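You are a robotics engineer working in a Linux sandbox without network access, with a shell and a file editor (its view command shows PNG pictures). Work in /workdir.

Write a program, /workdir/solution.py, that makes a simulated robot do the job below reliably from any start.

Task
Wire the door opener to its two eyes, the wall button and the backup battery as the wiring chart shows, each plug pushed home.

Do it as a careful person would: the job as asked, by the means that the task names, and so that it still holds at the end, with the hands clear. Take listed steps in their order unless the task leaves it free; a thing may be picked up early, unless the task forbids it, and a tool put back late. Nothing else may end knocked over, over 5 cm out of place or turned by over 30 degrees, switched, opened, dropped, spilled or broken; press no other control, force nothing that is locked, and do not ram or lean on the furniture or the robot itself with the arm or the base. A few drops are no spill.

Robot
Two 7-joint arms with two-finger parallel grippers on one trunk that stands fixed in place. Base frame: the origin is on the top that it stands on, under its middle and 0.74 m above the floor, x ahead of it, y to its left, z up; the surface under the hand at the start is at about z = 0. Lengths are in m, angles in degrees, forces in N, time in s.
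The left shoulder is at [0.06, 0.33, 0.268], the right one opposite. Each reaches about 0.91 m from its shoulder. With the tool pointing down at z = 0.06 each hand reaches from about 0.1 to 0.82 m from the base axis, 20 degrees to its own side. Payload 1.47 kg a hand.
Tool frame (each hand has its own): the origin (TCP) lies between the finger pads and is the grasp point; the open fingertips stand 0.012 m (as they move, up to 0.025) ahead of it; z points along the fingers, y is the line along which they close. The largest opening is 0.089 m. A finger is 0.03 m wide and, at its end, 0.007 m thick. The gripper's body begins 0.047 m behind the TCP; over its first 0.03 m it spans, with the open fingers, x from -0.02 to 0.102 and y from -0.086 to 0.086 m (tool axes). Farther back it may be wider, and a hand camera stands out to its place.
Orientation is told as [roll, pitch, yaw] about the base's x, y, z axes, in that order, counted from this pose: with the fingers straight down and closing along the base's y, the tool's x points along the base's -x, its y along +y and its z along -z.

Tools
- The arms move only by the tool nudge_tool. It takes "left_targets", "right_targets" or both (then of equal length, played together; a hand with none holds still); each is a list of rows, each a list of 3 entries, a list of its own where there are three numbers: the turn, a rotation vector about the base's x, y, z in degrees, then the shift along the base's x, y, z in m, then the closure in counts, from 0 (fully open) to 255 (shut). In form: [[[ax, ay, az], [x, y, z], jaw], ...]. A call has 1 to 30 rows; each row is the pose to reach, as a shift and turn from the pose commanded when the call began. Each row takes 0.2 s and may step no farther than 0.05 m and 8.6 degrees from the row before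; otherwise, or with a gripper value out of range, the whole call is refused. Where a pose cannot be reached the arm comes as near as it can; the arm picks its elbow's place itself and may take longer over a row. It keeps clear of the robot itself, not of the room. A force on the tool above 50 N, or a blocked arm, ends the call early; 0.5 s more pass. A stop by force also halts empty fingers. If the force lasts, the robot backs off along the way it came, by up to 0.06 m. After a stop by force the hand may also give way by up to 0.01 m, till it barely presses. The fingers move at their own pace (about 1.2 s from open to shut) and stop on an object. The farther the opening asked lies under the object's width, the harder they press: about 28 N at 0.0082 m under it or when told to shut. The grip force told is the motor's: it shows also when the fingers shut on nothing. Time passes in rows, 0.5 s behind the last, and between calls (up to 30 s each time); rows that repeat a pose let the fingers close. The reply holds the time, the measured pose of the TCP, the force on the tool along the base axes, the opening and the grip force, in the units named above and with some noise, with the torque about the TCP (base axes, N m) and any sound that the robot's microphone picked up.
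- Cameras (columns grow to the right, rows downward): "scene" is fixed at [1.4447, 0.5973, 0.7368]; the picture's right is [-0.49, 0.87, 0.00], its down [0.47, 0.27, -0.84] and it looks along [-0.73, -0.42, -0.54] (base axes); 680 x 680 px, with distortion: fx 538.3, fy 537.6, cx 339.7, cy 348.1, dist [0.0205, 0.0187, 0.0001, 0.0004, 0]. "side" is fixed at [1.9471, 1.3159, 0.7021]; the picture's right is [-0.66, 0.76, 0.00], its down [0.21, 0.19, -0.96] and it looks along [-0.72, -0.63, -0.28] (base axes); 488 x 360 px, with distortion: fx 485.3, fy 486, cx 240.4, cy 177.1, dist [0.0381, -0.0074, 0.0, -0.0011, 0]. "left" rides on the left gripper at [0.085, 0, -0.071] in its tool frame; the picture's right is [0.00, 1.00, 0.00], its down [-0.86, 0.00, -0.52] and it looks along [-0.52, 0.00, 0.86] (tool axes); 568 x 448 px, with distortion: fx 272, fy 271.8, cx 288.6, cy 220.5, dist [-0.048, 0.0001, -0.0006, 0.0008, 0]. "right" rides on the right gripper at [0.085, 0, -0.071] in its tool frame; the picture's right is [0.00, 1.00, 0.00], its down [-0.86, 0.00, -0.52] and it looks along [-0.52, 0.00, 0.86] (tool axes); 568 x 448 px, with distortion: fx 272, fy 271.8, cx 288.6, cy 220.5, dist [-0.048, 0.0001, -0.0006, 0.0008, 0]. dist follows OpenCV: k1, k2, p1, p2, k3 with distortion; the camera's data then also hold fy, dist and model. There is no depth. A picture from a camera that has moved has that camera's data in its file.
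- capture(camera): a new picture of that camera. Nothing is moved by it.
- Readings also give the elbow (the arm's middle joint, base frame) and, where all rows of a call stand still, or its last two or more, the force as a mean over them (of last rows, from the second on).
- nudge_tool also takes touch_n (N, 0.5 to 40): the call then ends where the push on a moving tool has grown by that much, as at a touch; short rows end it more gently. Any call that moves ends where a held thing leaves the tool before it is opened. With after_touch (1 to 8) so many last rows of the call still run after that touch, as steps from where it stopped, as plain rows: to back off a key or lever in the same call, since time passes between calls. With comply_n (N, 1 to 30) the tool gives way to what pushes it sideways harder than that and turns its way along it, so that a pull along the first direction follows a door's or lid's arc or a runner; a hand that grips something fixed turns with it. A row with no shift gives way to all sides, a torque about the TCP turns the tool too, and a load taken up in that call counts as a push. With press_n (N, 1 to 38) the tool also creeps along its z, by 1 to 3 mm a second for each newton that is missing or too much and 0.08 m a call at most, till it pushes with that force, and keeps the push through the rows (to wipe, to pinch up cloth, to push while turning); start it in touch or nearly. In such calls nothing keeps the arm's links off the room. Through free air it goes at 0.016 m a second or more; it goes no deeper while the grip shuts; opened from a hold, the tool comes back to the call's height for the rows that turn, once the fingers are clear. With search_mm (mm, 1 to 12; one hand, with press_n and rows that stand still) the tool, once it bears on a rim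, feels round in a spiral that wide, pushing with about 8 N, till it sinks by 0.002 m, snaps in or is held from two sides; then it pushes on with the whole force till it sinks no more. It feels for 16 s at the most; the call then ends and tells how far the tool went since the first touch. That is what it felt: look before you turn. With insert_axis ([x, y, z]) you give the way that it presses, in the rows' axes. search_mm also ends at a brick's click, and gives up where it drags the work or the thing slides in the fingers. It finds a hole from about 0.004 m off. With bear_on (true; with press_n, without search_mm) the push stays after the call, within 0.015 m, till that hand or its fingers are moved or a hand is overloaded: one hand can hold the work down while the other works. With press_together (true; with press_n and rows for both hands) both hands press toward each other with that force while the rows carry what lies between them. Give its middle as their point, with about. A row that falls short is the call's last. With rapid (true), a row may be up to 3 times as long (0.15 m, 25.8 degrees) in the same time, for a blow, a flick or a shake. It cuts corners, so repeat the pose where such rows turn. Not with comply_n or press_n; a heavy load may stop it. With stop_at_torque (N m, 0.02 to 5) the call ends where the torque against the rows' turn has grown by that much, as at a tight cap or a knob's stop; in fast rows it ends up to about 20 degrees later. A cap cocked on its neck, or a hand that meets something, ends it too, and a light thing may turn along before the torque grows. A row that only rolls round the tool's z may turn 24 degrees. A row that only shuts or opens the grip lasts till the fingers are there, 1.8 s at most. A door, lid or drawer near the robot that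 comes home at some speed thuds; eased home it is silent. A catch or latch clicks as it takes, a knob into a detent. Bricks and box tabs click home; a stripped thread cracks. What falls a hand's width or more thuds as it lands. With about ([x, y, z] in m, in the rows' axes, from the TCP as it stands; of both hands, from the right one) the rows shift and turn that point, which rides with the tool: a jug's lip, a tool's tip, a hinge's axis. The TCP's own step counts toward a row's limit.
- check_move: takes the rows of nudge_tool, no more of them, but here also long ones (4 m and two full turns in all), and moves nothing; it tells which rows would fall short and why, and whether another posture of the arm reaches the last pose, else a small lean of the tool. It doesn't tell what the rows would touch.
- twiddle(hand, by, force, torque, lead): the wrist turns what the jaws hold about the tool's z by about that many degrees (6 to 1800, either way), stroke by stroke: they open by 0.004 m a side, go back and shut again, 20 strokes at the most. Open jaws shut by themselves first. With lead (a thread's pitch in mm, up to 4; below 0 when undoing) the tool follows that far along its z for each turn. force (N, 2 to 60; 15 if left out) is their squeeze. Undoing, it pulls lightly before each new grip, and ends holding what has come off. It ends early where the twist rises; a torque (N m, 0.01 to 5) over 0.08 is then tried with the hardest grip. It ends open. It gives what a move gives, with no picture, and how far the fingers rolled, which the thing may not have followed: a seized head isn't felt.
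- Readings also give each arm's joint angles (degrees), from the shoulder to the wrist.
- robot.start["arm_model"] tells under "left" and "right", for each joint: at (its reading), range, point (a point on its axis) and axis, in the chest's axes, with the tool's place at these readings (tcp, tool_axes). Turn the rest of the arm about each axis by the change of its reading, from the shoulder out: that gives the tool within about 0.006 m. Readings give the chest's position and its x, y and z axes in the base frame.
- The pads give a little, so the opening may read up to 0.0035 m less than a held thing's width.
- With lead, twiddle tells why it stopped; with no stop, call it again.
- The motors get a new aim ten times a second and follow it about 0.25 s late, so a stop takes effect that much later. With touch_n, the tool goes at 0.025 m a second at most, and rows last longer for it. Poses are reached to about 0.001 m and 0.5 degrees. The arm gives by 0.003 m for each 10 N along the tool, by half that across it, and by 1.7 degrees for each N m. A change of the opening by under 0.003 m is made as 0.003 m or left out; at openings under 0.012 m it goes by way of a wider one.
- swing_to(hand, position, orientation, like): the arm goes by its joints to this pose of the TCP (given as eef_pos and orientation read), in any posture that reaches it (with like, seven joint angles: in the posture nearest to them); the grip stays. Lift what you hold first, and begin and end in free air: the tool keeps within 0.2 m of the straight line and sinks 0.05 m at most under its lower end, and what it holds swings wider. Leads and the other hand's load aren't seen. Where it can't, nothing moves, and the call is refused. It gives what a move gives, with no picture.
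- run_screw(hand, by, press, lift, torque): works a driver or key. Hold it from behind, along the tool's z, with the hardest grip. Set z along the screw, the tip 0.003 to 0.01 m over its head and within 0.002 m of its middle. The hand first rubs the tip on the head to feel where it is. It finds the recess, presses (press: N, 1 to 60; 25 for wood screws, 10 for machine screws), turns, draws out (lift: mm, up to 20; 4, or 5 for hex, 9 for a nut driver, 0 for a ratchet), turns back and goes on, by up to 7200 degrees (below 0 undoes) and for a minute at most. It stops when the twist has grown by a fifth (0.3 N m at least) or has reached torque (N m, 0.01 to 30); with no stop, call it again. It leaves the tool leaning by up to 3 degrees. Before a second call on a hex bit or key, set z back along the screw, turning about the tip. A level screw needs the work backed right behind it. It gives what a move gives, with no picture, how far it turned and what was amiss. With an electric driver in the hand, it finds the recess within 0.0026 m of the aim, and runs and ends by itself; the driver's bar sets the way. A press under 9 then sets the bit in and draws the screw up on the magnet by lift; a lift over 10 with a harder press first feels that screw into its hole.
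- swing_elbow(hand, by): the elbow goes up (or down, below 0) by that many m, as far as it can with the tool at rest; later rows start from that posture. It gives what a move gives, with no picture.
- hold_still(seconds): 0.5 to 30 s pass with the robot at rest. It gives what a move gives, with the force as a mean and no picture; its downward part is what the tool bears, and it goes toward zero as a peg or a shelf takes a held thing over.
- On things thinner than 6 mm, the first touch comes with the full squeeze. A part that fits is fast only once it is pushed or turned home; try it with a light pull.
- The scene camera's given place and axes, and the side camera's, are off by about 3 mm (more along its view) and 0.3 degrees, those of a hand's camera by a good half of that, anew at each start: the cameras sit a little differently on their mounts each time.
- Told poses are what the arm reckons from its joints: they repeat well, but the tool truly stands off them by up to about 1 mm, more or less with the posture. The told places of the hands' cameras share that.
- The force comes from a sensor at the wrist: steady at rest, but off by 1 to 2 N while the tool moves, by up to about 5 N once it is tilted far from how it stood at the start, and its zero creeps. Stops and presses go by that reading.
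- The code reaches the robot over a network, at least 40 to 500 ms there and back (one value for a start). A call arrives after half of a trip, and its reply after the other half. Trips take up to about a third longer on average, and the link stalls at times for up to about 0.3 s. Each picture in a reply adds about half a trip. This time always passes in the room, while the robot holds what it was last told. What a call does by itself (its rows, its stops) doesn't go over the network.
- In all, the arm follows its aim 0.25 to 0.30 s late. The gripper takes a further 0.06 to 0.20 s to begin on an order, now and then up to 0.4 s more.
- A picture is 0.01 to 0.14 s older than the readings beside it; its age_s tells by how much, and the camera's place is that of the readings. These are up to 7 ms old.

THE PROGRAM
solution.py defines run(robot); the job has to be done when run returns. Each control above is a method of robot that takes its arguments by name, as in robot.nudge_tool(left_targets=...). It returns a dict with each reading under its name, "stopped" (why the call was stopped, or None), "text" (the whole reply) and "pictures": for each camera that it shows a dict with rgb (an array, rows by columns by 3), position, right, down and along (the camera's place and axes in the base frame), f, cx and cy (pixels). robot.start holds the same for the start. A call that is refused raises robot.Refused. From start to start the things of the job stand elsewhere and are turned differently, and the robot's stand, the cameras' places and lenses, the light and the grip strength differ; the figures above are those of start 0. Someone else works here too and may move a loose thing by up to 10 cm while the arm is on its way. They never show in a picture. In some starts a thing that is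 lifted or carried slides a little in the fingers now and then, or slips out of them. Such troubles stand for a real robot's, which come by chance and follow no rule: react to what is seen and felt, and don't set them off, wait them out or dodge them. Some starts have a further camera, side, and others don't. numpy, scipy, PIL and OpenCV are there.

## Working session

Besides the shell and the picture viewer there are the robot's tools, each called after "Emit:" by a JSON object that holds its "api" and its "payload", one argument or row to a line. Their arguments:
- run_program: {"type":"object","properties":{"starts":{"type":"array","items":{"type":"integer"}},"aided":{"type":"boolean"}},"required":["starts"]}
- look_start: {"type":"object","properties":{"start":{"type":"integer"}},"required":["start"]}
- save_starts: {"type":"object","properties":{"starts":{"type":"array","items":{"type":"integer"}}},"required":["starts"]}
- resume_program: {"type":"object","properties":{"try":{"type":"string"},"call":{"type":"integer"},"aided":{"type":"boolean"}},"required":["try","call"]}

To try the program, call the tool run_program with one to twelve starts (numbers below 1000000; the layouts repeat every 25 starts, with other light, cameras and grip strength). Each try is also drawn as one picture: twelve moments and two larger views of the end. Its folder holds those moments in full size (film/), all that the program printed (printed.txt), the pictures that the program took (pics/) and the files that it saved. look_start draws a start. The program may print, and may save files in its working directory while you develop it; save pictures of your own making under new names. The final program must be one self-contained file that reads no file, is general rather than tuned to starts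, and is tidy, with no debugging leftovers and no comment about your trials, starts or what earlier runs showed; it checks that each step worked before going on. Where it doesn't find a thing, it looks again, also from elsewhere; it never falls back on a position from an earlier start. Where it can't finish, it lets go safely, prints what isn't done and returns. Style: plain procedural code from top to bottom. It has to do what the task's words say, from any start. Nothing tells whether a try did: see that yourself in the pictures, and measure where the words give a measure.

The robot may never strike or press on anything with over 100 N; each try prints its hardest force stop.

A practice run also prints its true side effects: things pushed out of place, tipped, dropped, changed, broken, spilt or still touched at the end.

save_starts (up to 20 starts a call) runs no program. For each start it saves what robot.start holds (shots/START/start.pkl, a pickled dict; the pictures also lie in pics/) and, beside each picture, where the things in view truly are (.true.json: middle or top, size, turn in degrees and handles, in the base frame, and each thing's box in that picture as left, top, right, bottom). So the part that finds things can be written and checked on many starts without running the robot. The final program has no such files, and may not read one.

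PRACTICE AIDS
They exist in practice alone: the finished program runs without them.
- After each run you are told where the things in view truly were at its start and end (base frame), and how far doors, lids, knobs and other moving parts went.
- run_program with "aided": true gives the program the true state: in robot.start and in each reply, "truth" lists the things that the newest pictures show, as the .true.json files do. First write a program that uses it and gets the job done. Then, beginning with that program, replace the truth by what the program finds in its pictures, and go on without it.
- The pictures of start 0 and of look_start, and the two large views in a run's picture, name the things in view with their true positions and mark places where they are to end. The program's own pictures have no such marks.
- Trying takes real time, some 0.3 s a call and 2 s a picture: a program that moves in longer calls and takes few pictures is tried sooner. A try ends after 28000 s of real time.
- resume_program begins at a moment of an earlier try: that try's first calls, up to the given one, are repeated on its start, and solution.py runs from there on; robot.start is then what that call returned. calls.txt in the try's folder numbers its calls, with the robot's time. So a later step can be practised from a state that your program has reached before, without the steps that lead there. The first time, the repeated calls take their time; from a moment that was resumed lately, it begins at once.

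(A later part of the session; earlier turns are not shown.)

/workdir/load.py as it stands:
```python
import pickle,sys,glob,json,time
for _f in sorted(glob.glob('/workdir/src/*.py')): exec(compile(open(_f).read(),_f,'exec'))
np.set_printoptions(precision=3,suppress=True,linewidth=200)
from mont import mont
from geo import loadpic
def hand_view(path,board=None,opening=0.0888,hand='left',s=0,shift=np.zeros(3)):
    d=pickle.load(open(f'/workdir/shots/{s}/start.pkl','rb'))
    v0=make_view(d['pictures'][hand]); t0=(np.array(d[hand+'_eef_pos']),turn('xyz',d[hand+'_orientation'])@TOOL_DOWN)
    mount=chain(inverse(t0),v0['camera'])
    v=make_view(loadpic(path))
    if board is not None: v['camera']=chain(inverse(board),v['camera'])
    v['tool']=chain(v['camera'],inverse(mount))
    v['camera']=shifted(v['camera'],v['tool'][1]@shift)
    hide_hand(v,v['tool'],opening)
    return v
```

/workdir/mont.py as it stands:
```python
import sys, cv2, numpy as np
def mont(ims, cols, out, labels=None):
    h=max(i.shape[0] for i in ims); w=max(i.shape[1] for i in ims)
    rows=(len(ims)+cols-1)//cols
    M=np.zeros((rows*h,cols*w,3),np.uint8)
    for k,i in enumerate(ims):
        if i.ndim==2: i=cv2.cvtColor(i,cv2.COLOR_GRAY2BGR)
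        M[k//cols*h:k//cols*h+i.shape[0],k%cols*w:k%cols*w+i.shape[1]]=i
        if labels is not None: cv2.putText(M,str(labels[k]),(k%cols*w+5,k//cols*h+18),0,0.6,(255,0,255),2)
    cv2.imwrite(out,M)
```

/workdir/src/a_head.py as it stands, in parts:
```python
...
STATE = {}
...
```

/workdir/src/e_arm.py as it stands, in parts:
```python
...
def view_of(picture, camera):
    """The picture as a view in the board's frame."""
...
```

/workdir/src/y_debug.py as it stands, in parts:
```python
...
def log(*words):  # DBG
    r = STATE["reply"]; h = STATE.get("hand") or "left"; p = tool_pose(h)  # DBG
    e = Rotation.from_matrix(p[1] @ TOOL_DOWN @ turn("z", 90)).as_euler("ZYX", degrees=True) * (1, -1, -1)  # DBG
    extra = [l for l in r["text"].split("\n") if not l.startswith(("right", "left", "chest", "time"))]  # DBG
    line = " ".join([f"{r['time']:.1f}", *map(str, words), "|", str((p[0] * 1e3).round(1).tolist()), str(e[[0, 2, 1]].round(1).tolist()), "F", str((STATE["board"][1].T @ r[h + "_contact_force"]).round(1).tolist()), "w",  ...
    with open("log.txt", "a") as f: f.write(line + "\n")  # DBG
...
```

```bash
cd /workdir; grep '#' runs/007_start0/log.txt | grep -v '# view' | cut -c1-260; echo; grep '#' runs/007_start2/log.txt | grep -v '# view' | cut -c1-260
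```

```text
   # board [0.566, 0.152, 0.0] 0.5 0.742
   # mount [1.1811, 1.2548, -0.9519] board [565.5741, 155.2004, 0.0] -0.073 [0.8490999937057495, 0.9467999935150146, 0.743399977684021, 0.8745999932289124, 0.9208999872207642, 0.9121999740600586, 0.8942999839782715, 0.870199978351593, 0.881600022315979, 0.8889
   # plugs red [-0.0649, 0.0913, 0.0075, 5.1212, 0.0, -0.0] [0.0654, 0.1016, 0.0075, 4.8011, 0.0, -0.0]
   # study red [0.0663, 0.1027, 0.0075, 5.5875, 0.0001, 0.0] [0.0663, 0.1031, 0.0084, 5.5133, -0.7508, 0.6506] True
   # grasps 198 [(np.float64(0.0), True, [0.0, 19.0, 0.0, 0.0, 0.025]), (np.float64(0.4), True, [0.0, 19.0, 0.0, 0.003, 0.025]), (np.float64(0.4), True, [0.0, 19.0, 0.0, -0.003, 0.025])]
   # again [0.1062, -0.3995] -0.1863 1.0
   # touch 0.7513
   # grip [-17.3019, -0.0, 29.5906] [1.4103, -0.3216] ('true-told', [0.2, -0.7, 0.5], -174.0, 90)
   # ends [1.4103, -0.3216] [-1.1066, -3.1678] ('true-told', [-1.7, -0.4, -2.3], 180.0, 90)
   # socket [0.25, 0.25] 0.8453291
   # aim [-0.3235, 12.9064, -0.2999]
   # first [-0.0113, 3.3068, -0.7999] False
   # pushed 16 [-0.2072, 0.1065, -0.4999] True
   # plugs red [-0.0662, 0.0897, 0.0075, 316.353, -0.0, -0.0]
   # study red [-0.0647, 0.0908, 0.0075, 314.1835, 0.0001, 0.0] [-0.0643, 0.0913, 0.0084, 314.1985, 0.2108, 0.4179] True
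   # grasps 870 [(np.float64(0.0), True, [0.0, 19.0, 0.0, 0.0, 0.025]), (np.float64(0.4), True, [0.0, 19.0, 0.0, 0.003, 0.025]), (np.float64(0.4), True, [0.0, 19.0, 0.0, -0.003, 0.025])]
   # again [0.1516, -0.3444] 0.2854 0.9997666
   # touch 0.8513
   # grip [-17.0129, 0.0, 29.1835] [1.29, 0.3838] ('true-told', [-0.6, -0.7, 0.5], 134.0, 89)
   # ends [1.29, 0.3838] [3.1676, 1.1154] ('true-told', [0.1, -0.4, 1.1], 179.0, 89)
   # socket [0.0, 0.0] 0.88924885
   # aim [-0.5221, 12.2532, 0.2008]
   # first [0.1871, 4.9541, -0.1992] False
   # pushed 16 [0.1934, 0.0541, -0.1992] True
   # plugs yellow [0.001, 0.0522, 0.0075, -5.5145, -0.0, 0.0] [-0.1298, 0.0678, 0.0075, 350.0149, 0.0, 0.0]
   # study yellow [-0.1284, 0.0672, 0.0075, -5.9647, 0.0, -0.0] [-0.1281, 0.0681, 0.009, -5.9222, -1.8119, -1.5115] True
   # grasps 180 [(np.float64(0.0), True, [0.0, 19.0, 0.0, 0.0, 0.025]), (np.float64(0.4), True, [0.0, 19.0, 0.0, 0.003, 0.025]), (np.float64(0.4), True, [0.0, 19.0, 0.0, -0.003, 0.025])]
   # again [0.0234, 0.6021] -0.2899 0.9873078
   # touch 0.8513
   # grip [-16.4195, 0.0, 28.9816] [1.2843, -1.2766] ('true-told', [-0.1, -1.0, 0.5], 174.0, 90)
   # ends [1.2843, -1.2766] [0.8687, -0.4941] ('true-told', [-1.3, -0.9, -0.1], 180.0, 90)
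   # socket [0.0, 0.0] 0.92920846
   # aim [0.6736, 16.0393, 0.0994]
   # first [0.2914, 2.0388, -0.2006] False
   # pushed 16 [0.0948, -0.5615, -0.0006] True
   # plugs yellow [0.0044, 0.0513, 0.0075, 18.5616, -0.0, 0.0]
   # study yellow [0.0039, 0.0495, 0.0075, 18.3608, 0.0001, 0.0] [0.0034, 0.051, 0.0102, 18.7468, -4.1775, 0.4524] True
   # grasps 205 [(np.float64(0.0), True, [0.0, 19.0, 0.0, 0.0, 0.025]), (np.float64(0.4), True, [0.0, 19.0, 0.0, 0.003, 0.025]), (np.float64(0.4), True, [0.0, 19.0, 0.0, -0.003, 0.025])]
   # again [0.0425, 0.2926] 0.1749 0.9723211
   # touch 0.5513
   # grip [-16.2695, -0.0, 28.8702] [1.7973, -0.1413] ('true-told', [0.1, -0.7, 0.5], -162.0, 90)
   # ends [1.7973, -0.1413] [1.2256, -0.9784] ('true-told', [-0.0, -0.2, -0.5], 180.0, 90)
   # socket [0.0, 0.0] 0.9195226
   # aim [-0.3262, 16.1136, -0.6003]
   # first [-0.0097, 3.114, 0.0997] False
   # pushed 16 [0.3949, -0.4855, -0.4003] True
   # plugs green [-0.3086, 0.0657, 0.0075, 30.5265, 0.0, 0.0] [-0.1974, 0.1344, 0.0075, 30.6217, 0.0, -0.0]
   # study green [-0.1965, 0.1338, 0.0075, 31.5338, 0.0001, 0.0] [-0.1967, 0.1343, 0.0081, 31.4139, 1.0621, 0.9196] True
   # grasps 1105 [(np.float64(131.6), False, [-24.0, -15.0, 26.0, -0.003, 0.044]), (np.float64(144.4), False, [-24.0, -15.0, 26.0, 0.0, 0.044]), (np.float64(148.4), False, [-12.0, -15.0, 26.0, -0.003, 0.038])]
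   # plugs green [-0.3087, 0.0657, 0.0075, 30.622, 0.0, 0.0] [-0.1978, 0.1343, 0.0075, 29.886, 0.0, -0.0]
   # study green [-0.1964, 0.1336, 0.0075, 31.2797, 0.0002, 0.0] [-0.1971, 0.1346, 0.0084, 31.001, 2.315, 1.4229] True
   # grasps 1055 [(np.float64(128.2), False, [-24.0, -15.0, 26.0, -0.003, 0.044]), (np.float64(141.5), False, [-24.0, -15.0, 26.0, 0.0, 0.044]), (np.float64(144.2), False, [-12.0, -15.0, 26.0, -0.003, 0.038])]
   # plugs green [-0.3084, 0.0661, 0.0075, 30.564, 0.0, 0.0] [-0.1973, 0.1347, 0.0075, 30.0018, 0.0, -0.0]
   # study green [-0.1966, 0.1338, 0.0075, 31.2828, 0.0001, 0.0] [-0.1971, 0.1344, 0.0076, 30.9351, 3.2134, 1.4371] True
   # grasps 1125 [(np.float64(142.7), False, [-24.0, -15.0, 26.0, -0.003, 0.044]), (np.float64(154.0), False, [-24.0, -15.0, 26.0, 0.0, 0.044]), (np.float64(155.7), False, [-24.0, 33.0, 26.0, 0.0, 0.044])]
   # plugs green [-0.3085, 0.0658, 0.0075, 30.4254, 0.0, 0.0] [-0.1975, 0.1346, 0.0075, 30.1097, 0.0, -0.0]
   # study green [-0.1966, 0.1338, 0.0075, 31.5453, 0.0001, 0.0] [-0.1969, 0.1343, 0.0082, 31.4145, 0.4098, 1.9445] True
   # grasps 1082 [(np.float64(132.1), False, [-24.0, -15.0, 26.0, -0.003, 0.044]), (np.float64(143.9), False, [-24.0, -15.0, 26.0, 0.0, 0.044]), (np.float64(148.2), False, [-12.0, -15.0, 26.0, -0.003, 0.038])]
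   # plugs orange [0.3579, 0.1265, 0.0075, 36.143, -0.0, 0.0] [0.2537, 0.0485, 0.0075, 38.5562, 0.0, -0.0001]
   # study orange [0.2527, 0.0483, 0.0075, 36.9731, 0.0001, -0.0001] [0.2521, 0.0492, 0.009, 36.9861, -1.0412, -2.7073] True
   # grasps 621 [(np.float64(1.4), True, [-12.0, 19.0, 0.0, 0.0, 0.031]), (np.float64(2.0), True, [-12.0, 26.0, 0.0, 0.0, 0.031]), (np.float64(2.3), True, [-12.0, 19.0, 0.0, 0.003, 0.031])]
   # again [0.3686, -0.4027] -1.0972 1.0
   # touch 0.6513
   # grip [-16.507, 0.0, 29.6219] [1.3364, 0.7367] ('true-told', [0.7, -0.4, 0.5], -155.0, 90)
   # ends [1.3364, 0.7367] [1.7967, -0.6412] ('true-told', [0.6, -0.3, 0.3], 180.0, 90)
   # socket [0.0, 0.0] 0.88692
   # aim [-0.0269, 16.2586, -0.4074]
   # first [0.0841, 7.5587, -0.5074] False
   # pushed 16 [-0.012, 4.5586, -0.3074] False
   # pushed 25 [0.0943, -0.4413, -0.6074] True
   # plugs orange [0.1592, 0.2151, 0.0075, 66.563, -0.0, 0.0]
   # study orange [0.1583, 0.2146, 0.0075, 64.9944, 0.0001, -0.0001] [0.1577, 0.215, 0.0084, 64.9484, 0.6352, -1.1861] True
   # grasps 399 [(np.float64(0.0), True, [0.0, 19.0, 0.0, 0.0, 0.025]), (np.float64(0.4), True, [0.0, 19.0, 0.0, 0.003, 0.025]), (np.float64(0.4), True, [0.0, 19.0, 0.0, -0.003, 0.025])]
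   # again [-0.2754, 0.1205] -0.3605 0.9700558
   # touch 0.6513
   # grip [-16.3818, -0.0, 28.8165] [0.764, 0.1836] ('true-told', [0.5, -0.3, 0.5], -115.0, 90)
   # ends [0.764, 0.1836] [1.7977, -0.3656] ('true-told', [-0.4, -1.1, -0.2], -180.0, 90)
   # socket [-0.75, 0.0] 0.8842021
   # aim [-0.202, 16.4531, -0.2729]
   # first [-0.7962, 11.8523, -0.2729] False
   # searched [-0.7821, 0.7524, 1.1271] False
   # pushed 16 [-1.0807, -0.348, 0.2271] True

   # board [0.562, 0.156, 0.0] 0.5 0.7502
   # mount [2.5384, -0.0472, 0.1697] board [564.9994, 155.6262, 0.0] 0.0034 [0.8263999819755554, 0.9362000226974487, 0.8794000148773193, 0.8996999859809875, 0.9236999750137329, 0.9107000231742859, 0.8730999827384949, 0.8870999813079834, 0.899399995803833, 0.88
   # plugs red [0.0238, 0.0491, 0.0075, -1.0229, 0.0, 0.0] [0.155, 0.0492, 0.0075, 1.3027, 0.0, -0.0001]
   # study red [0.155, 0.0497, 0.0075, 0.2195, 0.0001, 0.0001] [0.155, 0.0503, 0.0082, 0.1095, -0.593, 1.1983] True
   # grasps 130 [(np.float64(0.0), True, [0.0, 19.0, 0.0, 0.0, 0.025]), (np.float64(0.4), True, [0.0, 19.0, 0.0, 0.003, 0.025]), (np.float64(0.4), True, [0.0, 19.0, 0.0, -0.003, 0.025])]
   # again [0.064, -0.1864] 0.1363 1.0
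   # touch 1.2513
   # grip [-16.5668, 0.0, 29.5474] [0.902, -0.4338] ('true-told', [-0.0, -0.4, 0.5], 180.0, 90)
   # ends [0.902, -0.4338] [2.144, -0.4838] ('true-told', [0.2, -0.8, 0.1], -180.0, 90)
   # socket [0.0, 0.5] 0.74504524
   # aim [-0.4971, 12.7396, 0.2999]
   # first [0.2024, 4.3396, -0.1001] False
   # pushed 16 [0.7021, -0.2604, -0.5001] True
   # plugs red [0.0232, 0.0492, 0.0075, -4.3691, 0.0, 0.0]
   # study red [0.0243, 0.0495, 0.0075, -3.2723, 0.0, 0.0001] [0.0243, 0.0497, 0.008, -3.3391, -0.721, 1.9442] True
   # grasps 133 [(np.float64(0.0), True, [0.0, 19.0, 0.0, 0.0, 0.025]), (np.float64(0.4), True, [0.0, 19.0, 0.0, 0.003, 0.025]), (np.float64(0.4), True, [0.0, 19.0, 0.0, -0.003, 0.025])]
   # again [0.1473, -0.2587] 0.0864 1.0
   # touch 0.9513
   # grip [-16.9883, -0.0, 29.6838] [-0.3753, -2.0514] ('true-told', [0.7, -0.1, 0.5], 177.0, 90)
   # ends [-0.3753, -2.0514] [-0.5561, -3.5228] ('true-told', [-0.7, -0.8, -1.3], 180.0, 90)
   # socket [-0.5, -0.5] 0.83609146
   # aim [0.103, 13.2242, -0.1005]
   # first [0.0025, 4.6242, -0.2005] False
   # pushed 16 [0.7021, -0.5758, -0.6005] True
   # plugs yellow [-0.0199, 0.1328, 0.0075, 21.6986, 0.0, 0.0] [-0.1429, 0.0847, 0.0075, 18.4879, 0.0, 0.0001]
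   # study yellow [-0.1418, 0.0848, 0.0075, 21.4717, 0.0001, 0.0001] [-0.1421, 0.086, 0.01, 21.5577, -3.628, 2.6454] True
   # grasps 148 [(np.float64(0.0), True, [0.0, 19.0, 0.0, 0.0, 0.025]), (np.float64(0.4), True, [0.0, 19.0, 0.0, 0.003, 0.025]), (np.float64(0.4), True, [0.0, 19.0, 0.0, -0.003, 0.025])]
   # again [0.3181, 0.0216] 0.3124 0.9946516
   # touch 0.8513
   # grip [-16.118, 0.0, 29.2406] [2.7513, 0.423] ('true-told', [0.8, -1.0, 0.5], -158.0, 90)
   # ends [2.7513, 0.423] [1.5777, 0.4793] ('true-told', [0.6, -1.7, 0.5], 180.0, 90)
   # socket [0.0, 0.5] 0.874335
   # aim [0.5031, 16.1259, -0.5005]
   # first [0.2024, 4.1259, -0.3005] False
   # pushed 16 [0.5021, -0.0741, -0.4005] True
   # plugs yellow [-0.0173, 0.133, 0.0075, 35.8469, -0.0, 0.0]
   # study yellow [-0.0171, 0.1323, 0.0075, 37.4126, 0.0001, -0.0] [-0.018, 0.1336, 0.0094, 36.932, -0.2883, 0.9664] True
   # grasps 171 [(np.float64(0.0), True, [0.0, 19.0, 0.0, 0.0, 0.025]), (np.float64(0.4), True, [0.0, 19.0, 0.0, 0.003, 0.025]), (np.float64(0.4), True, [0.0, 19.0, 0.0, -0.003, 0.025])]
   # again [0.1315, 0.26] -0.6498 0.98443794
   # touch 0.9513
   # grip [-16.8014, 0.0, 29.4147] [1.4761, 0.4694] ('true-told', [0.8, -1.3, 0.5], -143.0, 90)
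   # ends [1.4761, 0.4694] [1.2456, -0.4699] ('true-told', [0.2, -1.0, -0.1], -180.0, 90)
   # socket [0.0, 0.25] 0.88195133
   # aim [0.6031, 16.277, 0.0024]
   # first [0.6024, 4.577, -0.1976] False
   # pushed 16 [0.6022, 0.077, -0.3976] True
   # plugs green [-0.2567, 0.0509, 0.0075, -2.2953, -0.0, 0.0] [-0.387, 0.0549, 0.0075, -2.6647, 0.0, 0.0]
   # study green [-0.2562, 0.0511, 0.0075, -1.5486, 0.0, -0.0] [-0.2561, 0.051, 0.0069, -1.3753, 2.6528, -0.7909] True
   # grasps 119 [(np.float64(0.0), True, [0.0, 19.0, 0.0, 0.0, 0.025]), (np.float64(0.4), True, [0.0, 19.0, 0.0, 0.003, 0.025]), (np.float64(0.4), True, [0.0, 19.0, 0.0, -0.003, 0.025])]
   # again [-0.1091, -0.4201] -0.1021 1.0
   # touch 0.7513
   # grip [-16.1935, 0.0, 28.9951] [1.139, -0.8238] ('true-told', [0.0, -0.7, 0.5], 179.0, 90)
   # ends [1.139, -0.8238] [1.5828, -1.0066] ('true-told', [0.0, -1.9, -1.2], 180.0, 93)
   # socket [-0.25, 0.25] 0.9105049
   # aim [-0.1968, 17.7856, -0.4001]
   # first [0.6025, 6.5856, -0.8001] False
   # pushed 16 [0.6024, 5.2856, -0.6001] False
   # pushed 25 [0.6023, 2.6856, -0.6001] False
   # pushed 33 [0.4021, -0.1144, -0.2001] True
   # plugs green [-0.1797, 0.1455, 0.0075, 338.5497, 0.0, -0.0]
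   # plugs green [-0.1806, 0.1453, 0.0075, 338.562, 0.0, -0.0]
   # plugs green [-0.1801, 0.1457, 0.0075, 338.5455, 0.0, -0.0]
   # plugs orange [0.225, 0.0681, 0.0075, -4.2608, 0.0, 0.0] [0.0927, 0.0654, 0.0075, -5.4462, 0.0, -0.0]
   # study orange [0.0925, 0.066, 0.0075, -7.4556, 0.0002, 0.0] [0.0927, 0.0673, 0.009, -6.9972, 0.8177, -0.0461] True
   # grasps 856 [(np.float64(56.2), True, [-24.0, 33.0, 0.0, 0.003, 0.037]), (np.float64(63.7), True, [-24.0, 26.0, 0.0, 0.003, 0.037]), (np.float64(68.2), True, [-24.0, 26.0, -8.0, 0.003, 0.039])]
   # again [-0.4235, -0.9081] 0.4689 1.0
   # touch 0.583
   # grip [-15.1975, 0.0, 37.2992] [2.3192, -2.0077] ('true-told', [-0.2, -3.7, 0.5], 158.0, 90)
   # ends [2.3192, -2.0077] [4.1932, -1.2981] ('true-told', [1.2, -4.2, -0.1], -171.0, 90)
   # socket [-1.25, -2.75] 0.28178462
   # aim [-0.6964, 17.0468, -0.5546]
   # first [0.5036, 15.8467, -0.0546] False
   # searched [-0.6971, 4.5468, 1.3454] False
   # pushed 16 [0.3027, 1.8468, 0.6454] False
   # pushed 25 [0.7024, -2.8533, -0.1546] True
   # plugs orange [0.1028, 0.1042, 0.0075, 19.3881, 0.0, -0.0]
   # study orange [0.1028, 0.1044, 0.0075, 19.1707, 0.0002, 0.0] [0.1023, 0.1057, 0.0094, 19.1977, -0.3575, 0.7601] True
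   # grasps 1413 [(np.float64(11.9), False, [180.0, 0.0, 16.0, 0.003, 0.029]), (np.float64(12.2), False, [180.0, 8.0, 16.0, 0.003, 0.029]), (np.float64(12.9), False, [0.0, 0.0, -16.0, 0.003, 0.029])]
   # plugs orange [0.1029, 0.1046, 0.0075, 19.2851, 0.0, -0.0]
   # study orange [0.1029, 0.1046, 0.0075, 19.2709, 0.0001, 0.0] [0.1026, 0.1054, 0.0087, 19.2589, -0.417, 0.686] True
   # grasps 1411 [(np.float64(11.9), False, [180.0, 0.0, 16.0, 0.003, 0.029]), (np.float64(12.2), False, [180.0, 8.0, 16.0, 0.003, 0.029]), (np.float64(12.6), False, [0.0, 0.0, -16.0, 0.003, 0.029])]
   # plugs orange [0.1028, 0.1039, 0.0075, 19.0065, 0.0, -0.0]
   # study orange [0.1027, 0.1047, 0.0075, 19.2584, 0.0002, -0.0] [0.1025, 0.1058, 0.0089, 19.5679, 0.5817, -0.6563] True
   # grasps 1391 [(np.float64(12.2), False, [180.0, 0.0, 16.0, 0.003, 0.029]), (np.float64(12.2), False, [180.0, 8.0, 16.0, 0.003, 0.029]), (np.float64(13.2), False, [0.0, 0.0, -16.0, 0.003, 0.029])]
```

View /workdir/runs/007_start2/film.png

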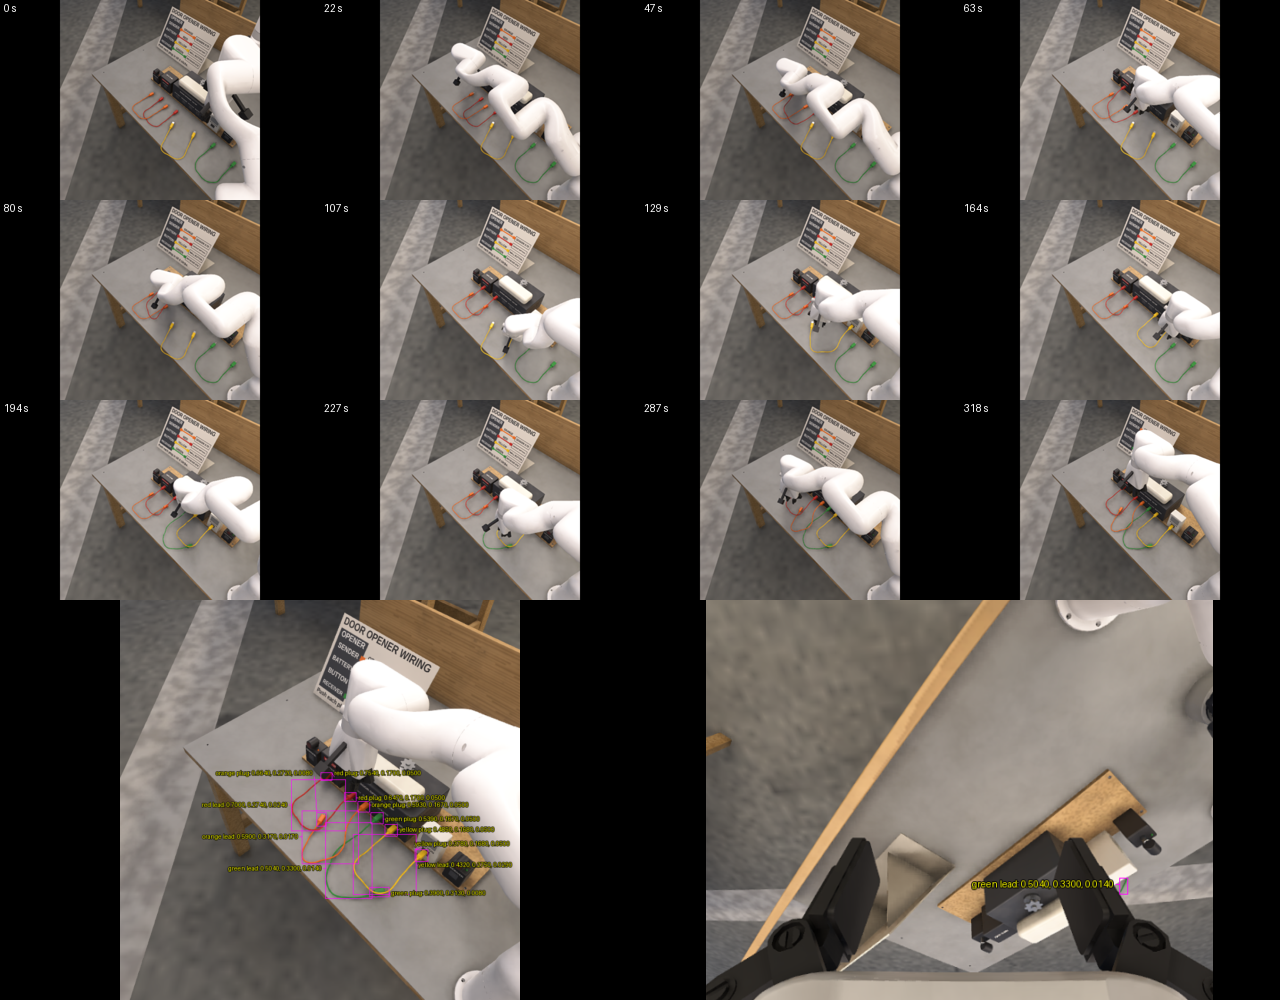

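```bash
cd /workdir; cat >> load.py <<'EOF'
def saved(run,n):
    d=pickle.load(open(f'/workdir/runs/{run}/views/{n:03d}.pkl','rb'))
    d['picture']['rgb']=cv2.imdecode(d['picture']['rgb'],1)
    STATE.update(d['state']); STATE['reply']=d['reply']
    v=view_of(d['picture'],d['camera']); v['truth']=d['truth']; return v
def note(*a): pass
EOF
cat > show.py <<'EOF'
# show.py run [n ...] : saved views (default: the surveys)
exec(open('load.py').read())
import re
run=sys.argv[1]; ns=[int(a) for a in sys.argv[2:] if a.isdigit()]
if not ns:
    last=None
    for l in open(f'runs/{run}/log.txt'):
        m=re.match(r'\s+# view (\d+)',l)
        if m: last=int(m.group(1))
        if l.startswith('   # plugs'): ns.append(last)
    ns.append(last)
ims=[saved(run,n)['rgb'][:(448 if 'full' in sys.argv else 300),:,::-1] for n in ns]
mont(ims,3,'v/a.png',ns)
EOF
python show.py 007_start0; cp v/a.png v/b.png; python show.py 007_start2
```

```text
(no output)
```

View /workdir/v/b.png

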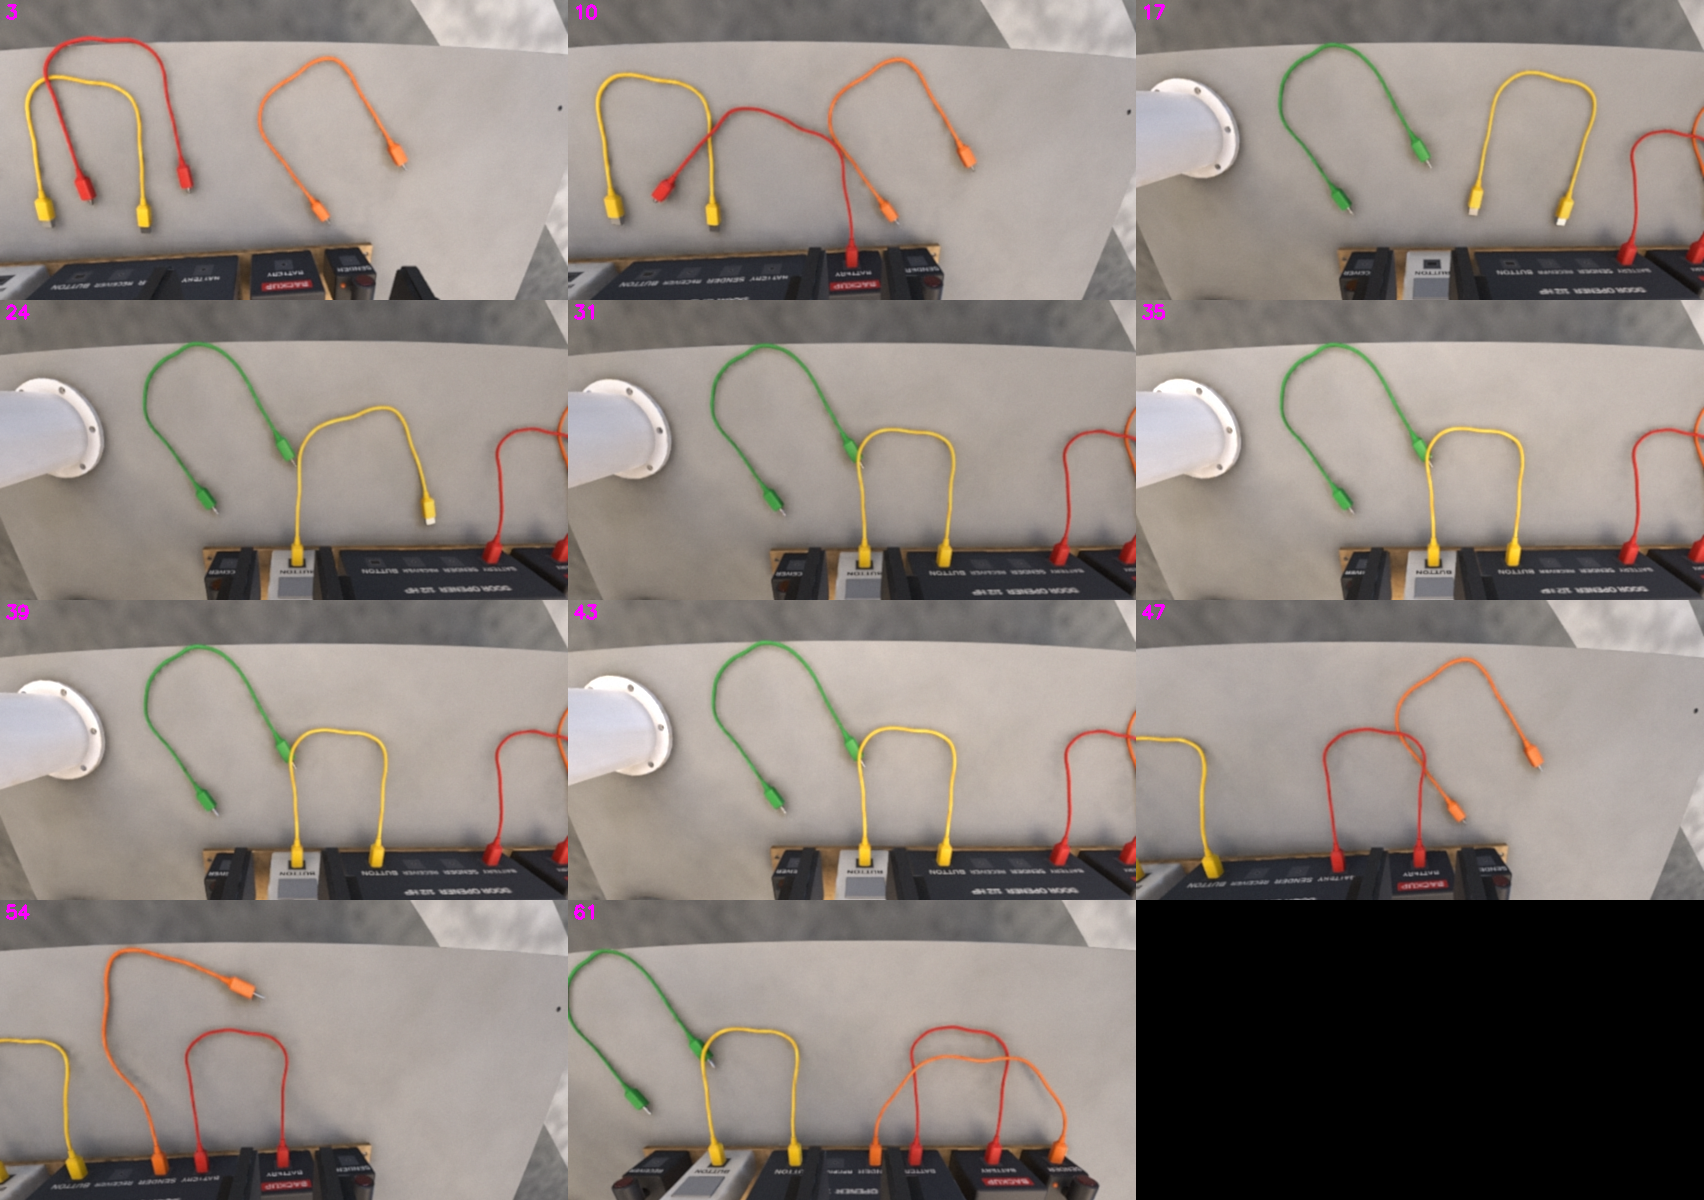

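View /workdir/v/a.png

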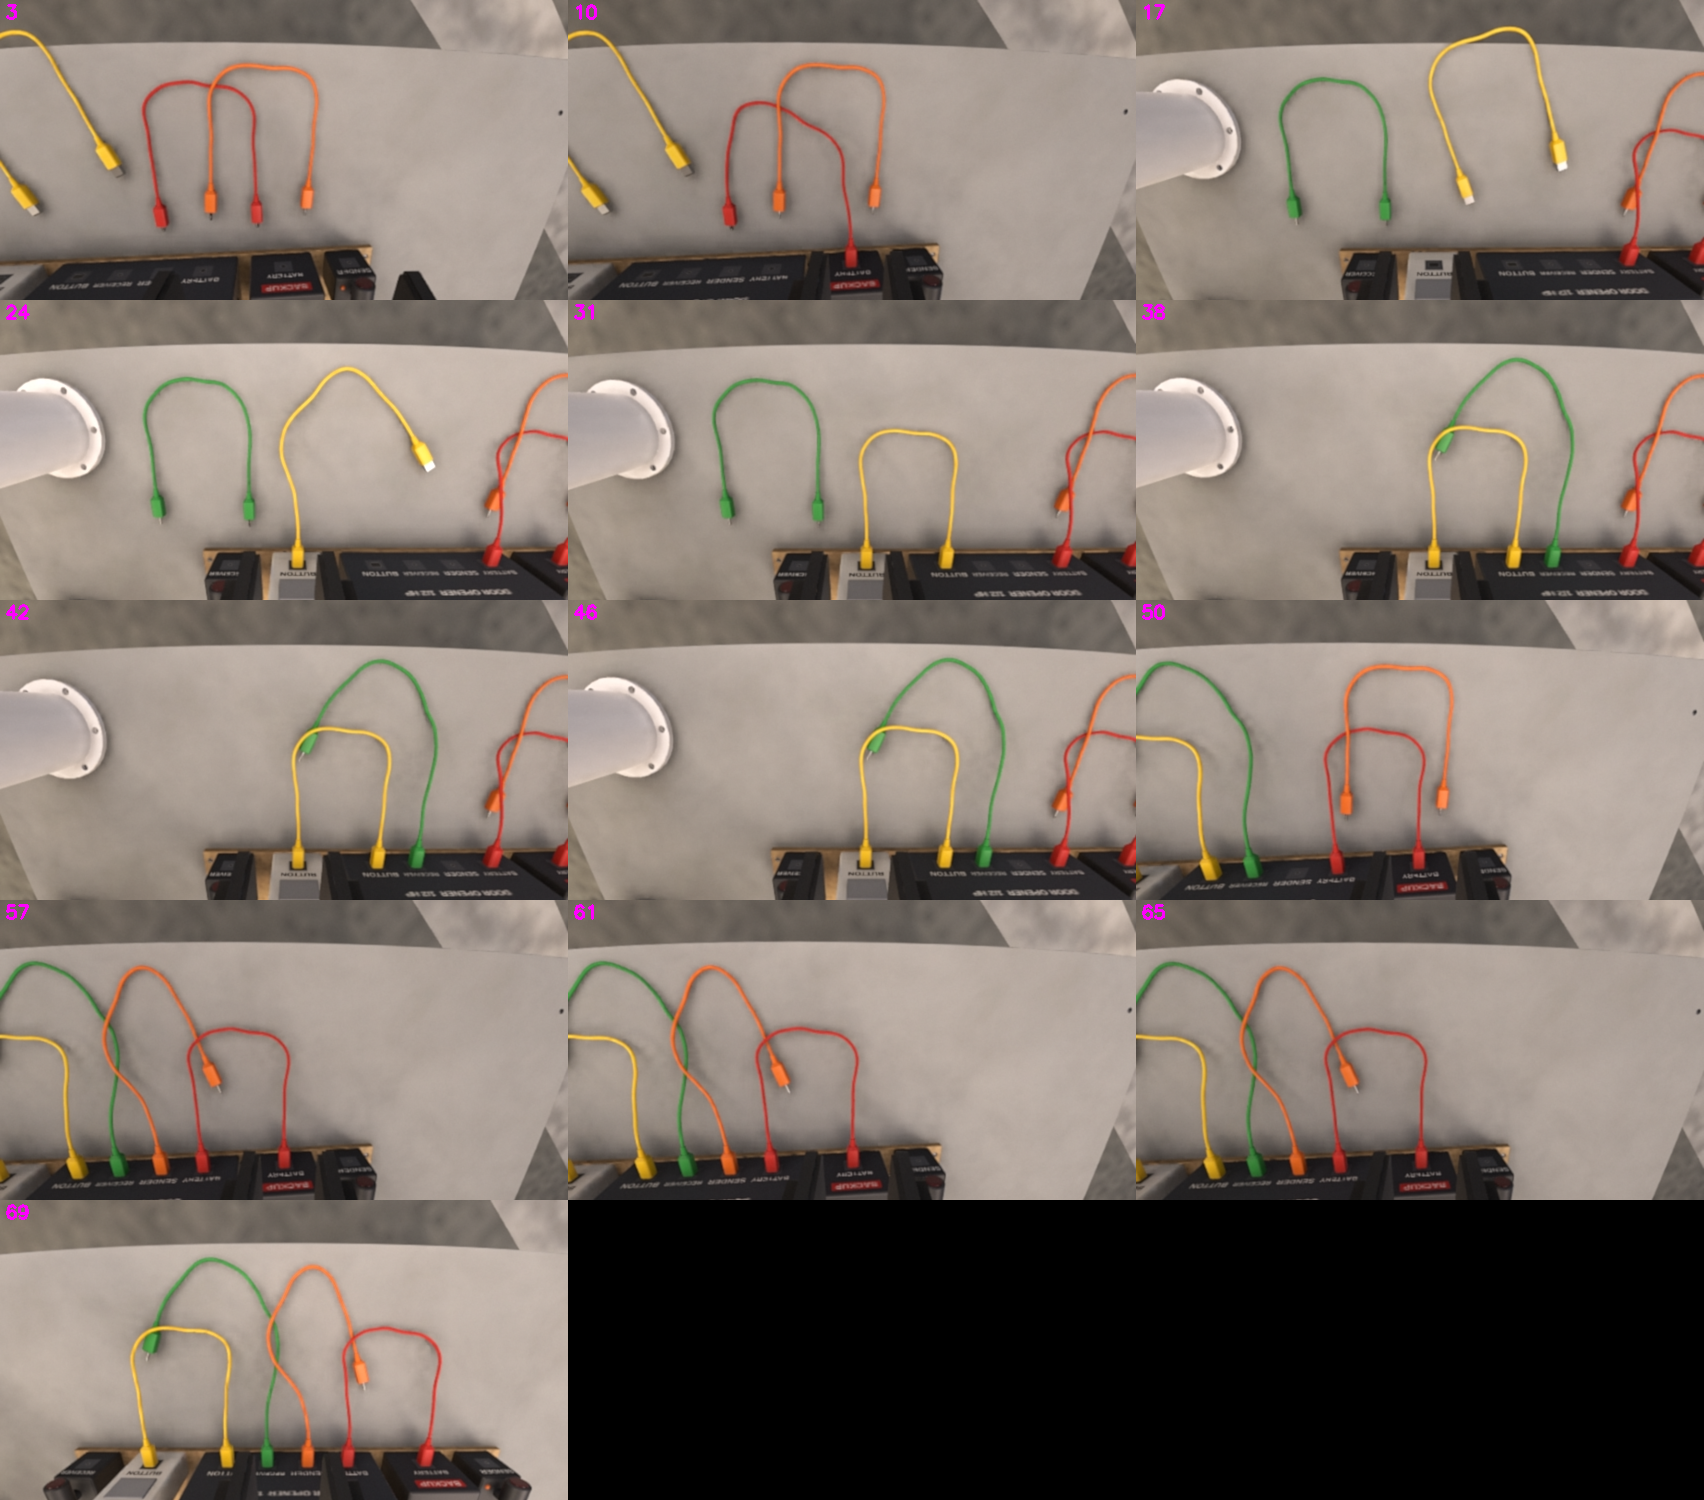

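```bash
cd /workdir; python show.py 007_start2 39 40 41 51 53 54 55 56 58 59 60 62 full; cat runs/007_start2/pics/$(ls runs/007_start2/pics | grep json | tail -1) | head -c 600; grep -n -B12 -A12 'view 55' runs/007_start2/log.txt | cut -c1-250
```

```text
{"position": [0.5648, 0.3548, 0.3675], "right": [1.0, 0.0009, 0.0066], "down": [-0.0018, -0.918, 0.3964], "along": [0.0065, -0.3964, -0.918], "f": 272.0, "cx": 288.6, "cy": 220.5, "fy": 271.8, "dist": [-0.048, 0.0001, -0.0006, 0.0008, 0], "model": "radial", "age_s": 0.128}225-242.9 move 9 {} | [94.9, 110.1, 94.3] [0.0, 15.9, 0.4] F [-0.1, 0.2, 0.2] w 0.03 J [6, 34, -5, 94, 24, 54, 77]
226-   # view 53 left
227-   # study orange [0.0925, 0.066, 0.0075, -7.4556, 0.0002, 0.0] [0.0927, 0.0673, 0.009, -6.9972, 0.8177, -0.0461] True
228-   # grasps 856 [(np.float64(56.2), True, [-24.0, 33.0, 0.0, 0.003, 0.037]), (np.float64(63.7), True, [-24.0, 26.0, 0.0, 0.003, 0.037]), (np.float64(68.2), True, [-24.0, 26.0, -8.0, 0.003, 0.039])]
229-246.8 move 9 {} | [115.4, 112.2, 61.8] [-31.5, 33.2, -0.3] F [-0.1, 0.5, -0.1] w 0.0367 J [-6, 60, 4, 55, 23, 86, 49]
230-   # view 54 left
231-   # again [-0.4235, -0.9081] 0.4689 1.0
232-248.9 move 2 {'touch_n': 4} | [108.5, 98.9, 39.5] [-31.6, 33.2, -0.3] F [-0.1, 0.8, 0.5] w 0.0367 J [-5, 59, 4, 60, 24, 82, 48]
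233-251.4 move 9 {'touch_n': 3} | [104.9, 94.2, 29.3] [-31.5, 32.8, 0.3] F [0.1, 0.2, 0.8] w 0.0367 J [-5, 58, 4, 63, 24, 79, 47] stopped in row 9 (left hand): the force on the tool changed by as much as was asked; the commanded pose now lies on the 
234-   # touch 0.583
235-252.2 move 1 {} | [105.6, 95.0, 30.5] [-31.5, 32.8, 0.3] F [-0.1, 0.2, 1.0] w 0.0367 J [-5, 58, 4, 63, 24, 79, 48]
236-253.7 move 1 {} | [105.6, 95.2, 30.6] [-31.5, 32.8, 0.3] F [-0.3, 1.5, 0.5] w 0.016 J [-5, 58, 4, 63, 24, 79, 48]
237:   # view 55 left
238-   # grip [-15.1975, 0.0, 37.2992] [2.3192, -2.0077] ('true-told', [-0.2, -3.7, 0.5], 158.0, 90)
239-257.0 move 11 {} | [-112.5, 172.4, 82.3] [0.0, 32.9, -0.1] F [-0.3, 0.5, 0.3] w 0.0156 J [-13, 7, -2, 138, 42, 53, 45]
240-259.7 move 10 {} | [27.8, 74.6, 73.2] [-0.0, 32.8, 0.0] F [0.1, 0.6, 0.4] w 0.0156 J [-4, 27, 4, 111, 42, 50, 60]
241-   # view 56 left
242-   # ends [2.3192, -2.0077] [4.1932, -1.2981] ('true-told', [1.2, -4.2, -0.1], -171.0, 90)
243-   # socket [-1.25, -2.75] 0.28178462
244-260.8 move 1 {} | [26.5, 63.6, 73.4] [0.1, 32.8, 0.0] F [-0.1, 0.4, 0.3] w 0.0156 J [-3, 27, 5, 111, 42, 50, 61]
245-261.7 move 1 {} | [26.9, 55.0, 74.1] [0.0, 33.2, 0.3] F [0.0, 0.5, 0.2] w 0.0156 J [-2, 27, 5, 112, 43, 49, 61]
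246-262.6 move 1 {} | [26.3, 50.1, 72.9] [0.0, 32.8, -0.1] F [-0.1, 0.5, 0.2] w 0.0156 J [-2, 27, 5, 111, 42, 48, 62]
247-   # aim [-0.6964, 17.0468, -0.5546]
248-264.2 move 12 {'touch_n': 8} | [27.5, 48.9, 73.4] [0.4, 32.4, -0.0] F [0.2, 1.3, 0.5] w 0.0156 J [-2, 27, 5, 111, 42, 48, 63] stopped in row 5 (left hand): the force on the tool changed by as much as was asked; the commanded pose now lies on the 
249-   # first [0.5036, 15.8467, -0.0546] False
```

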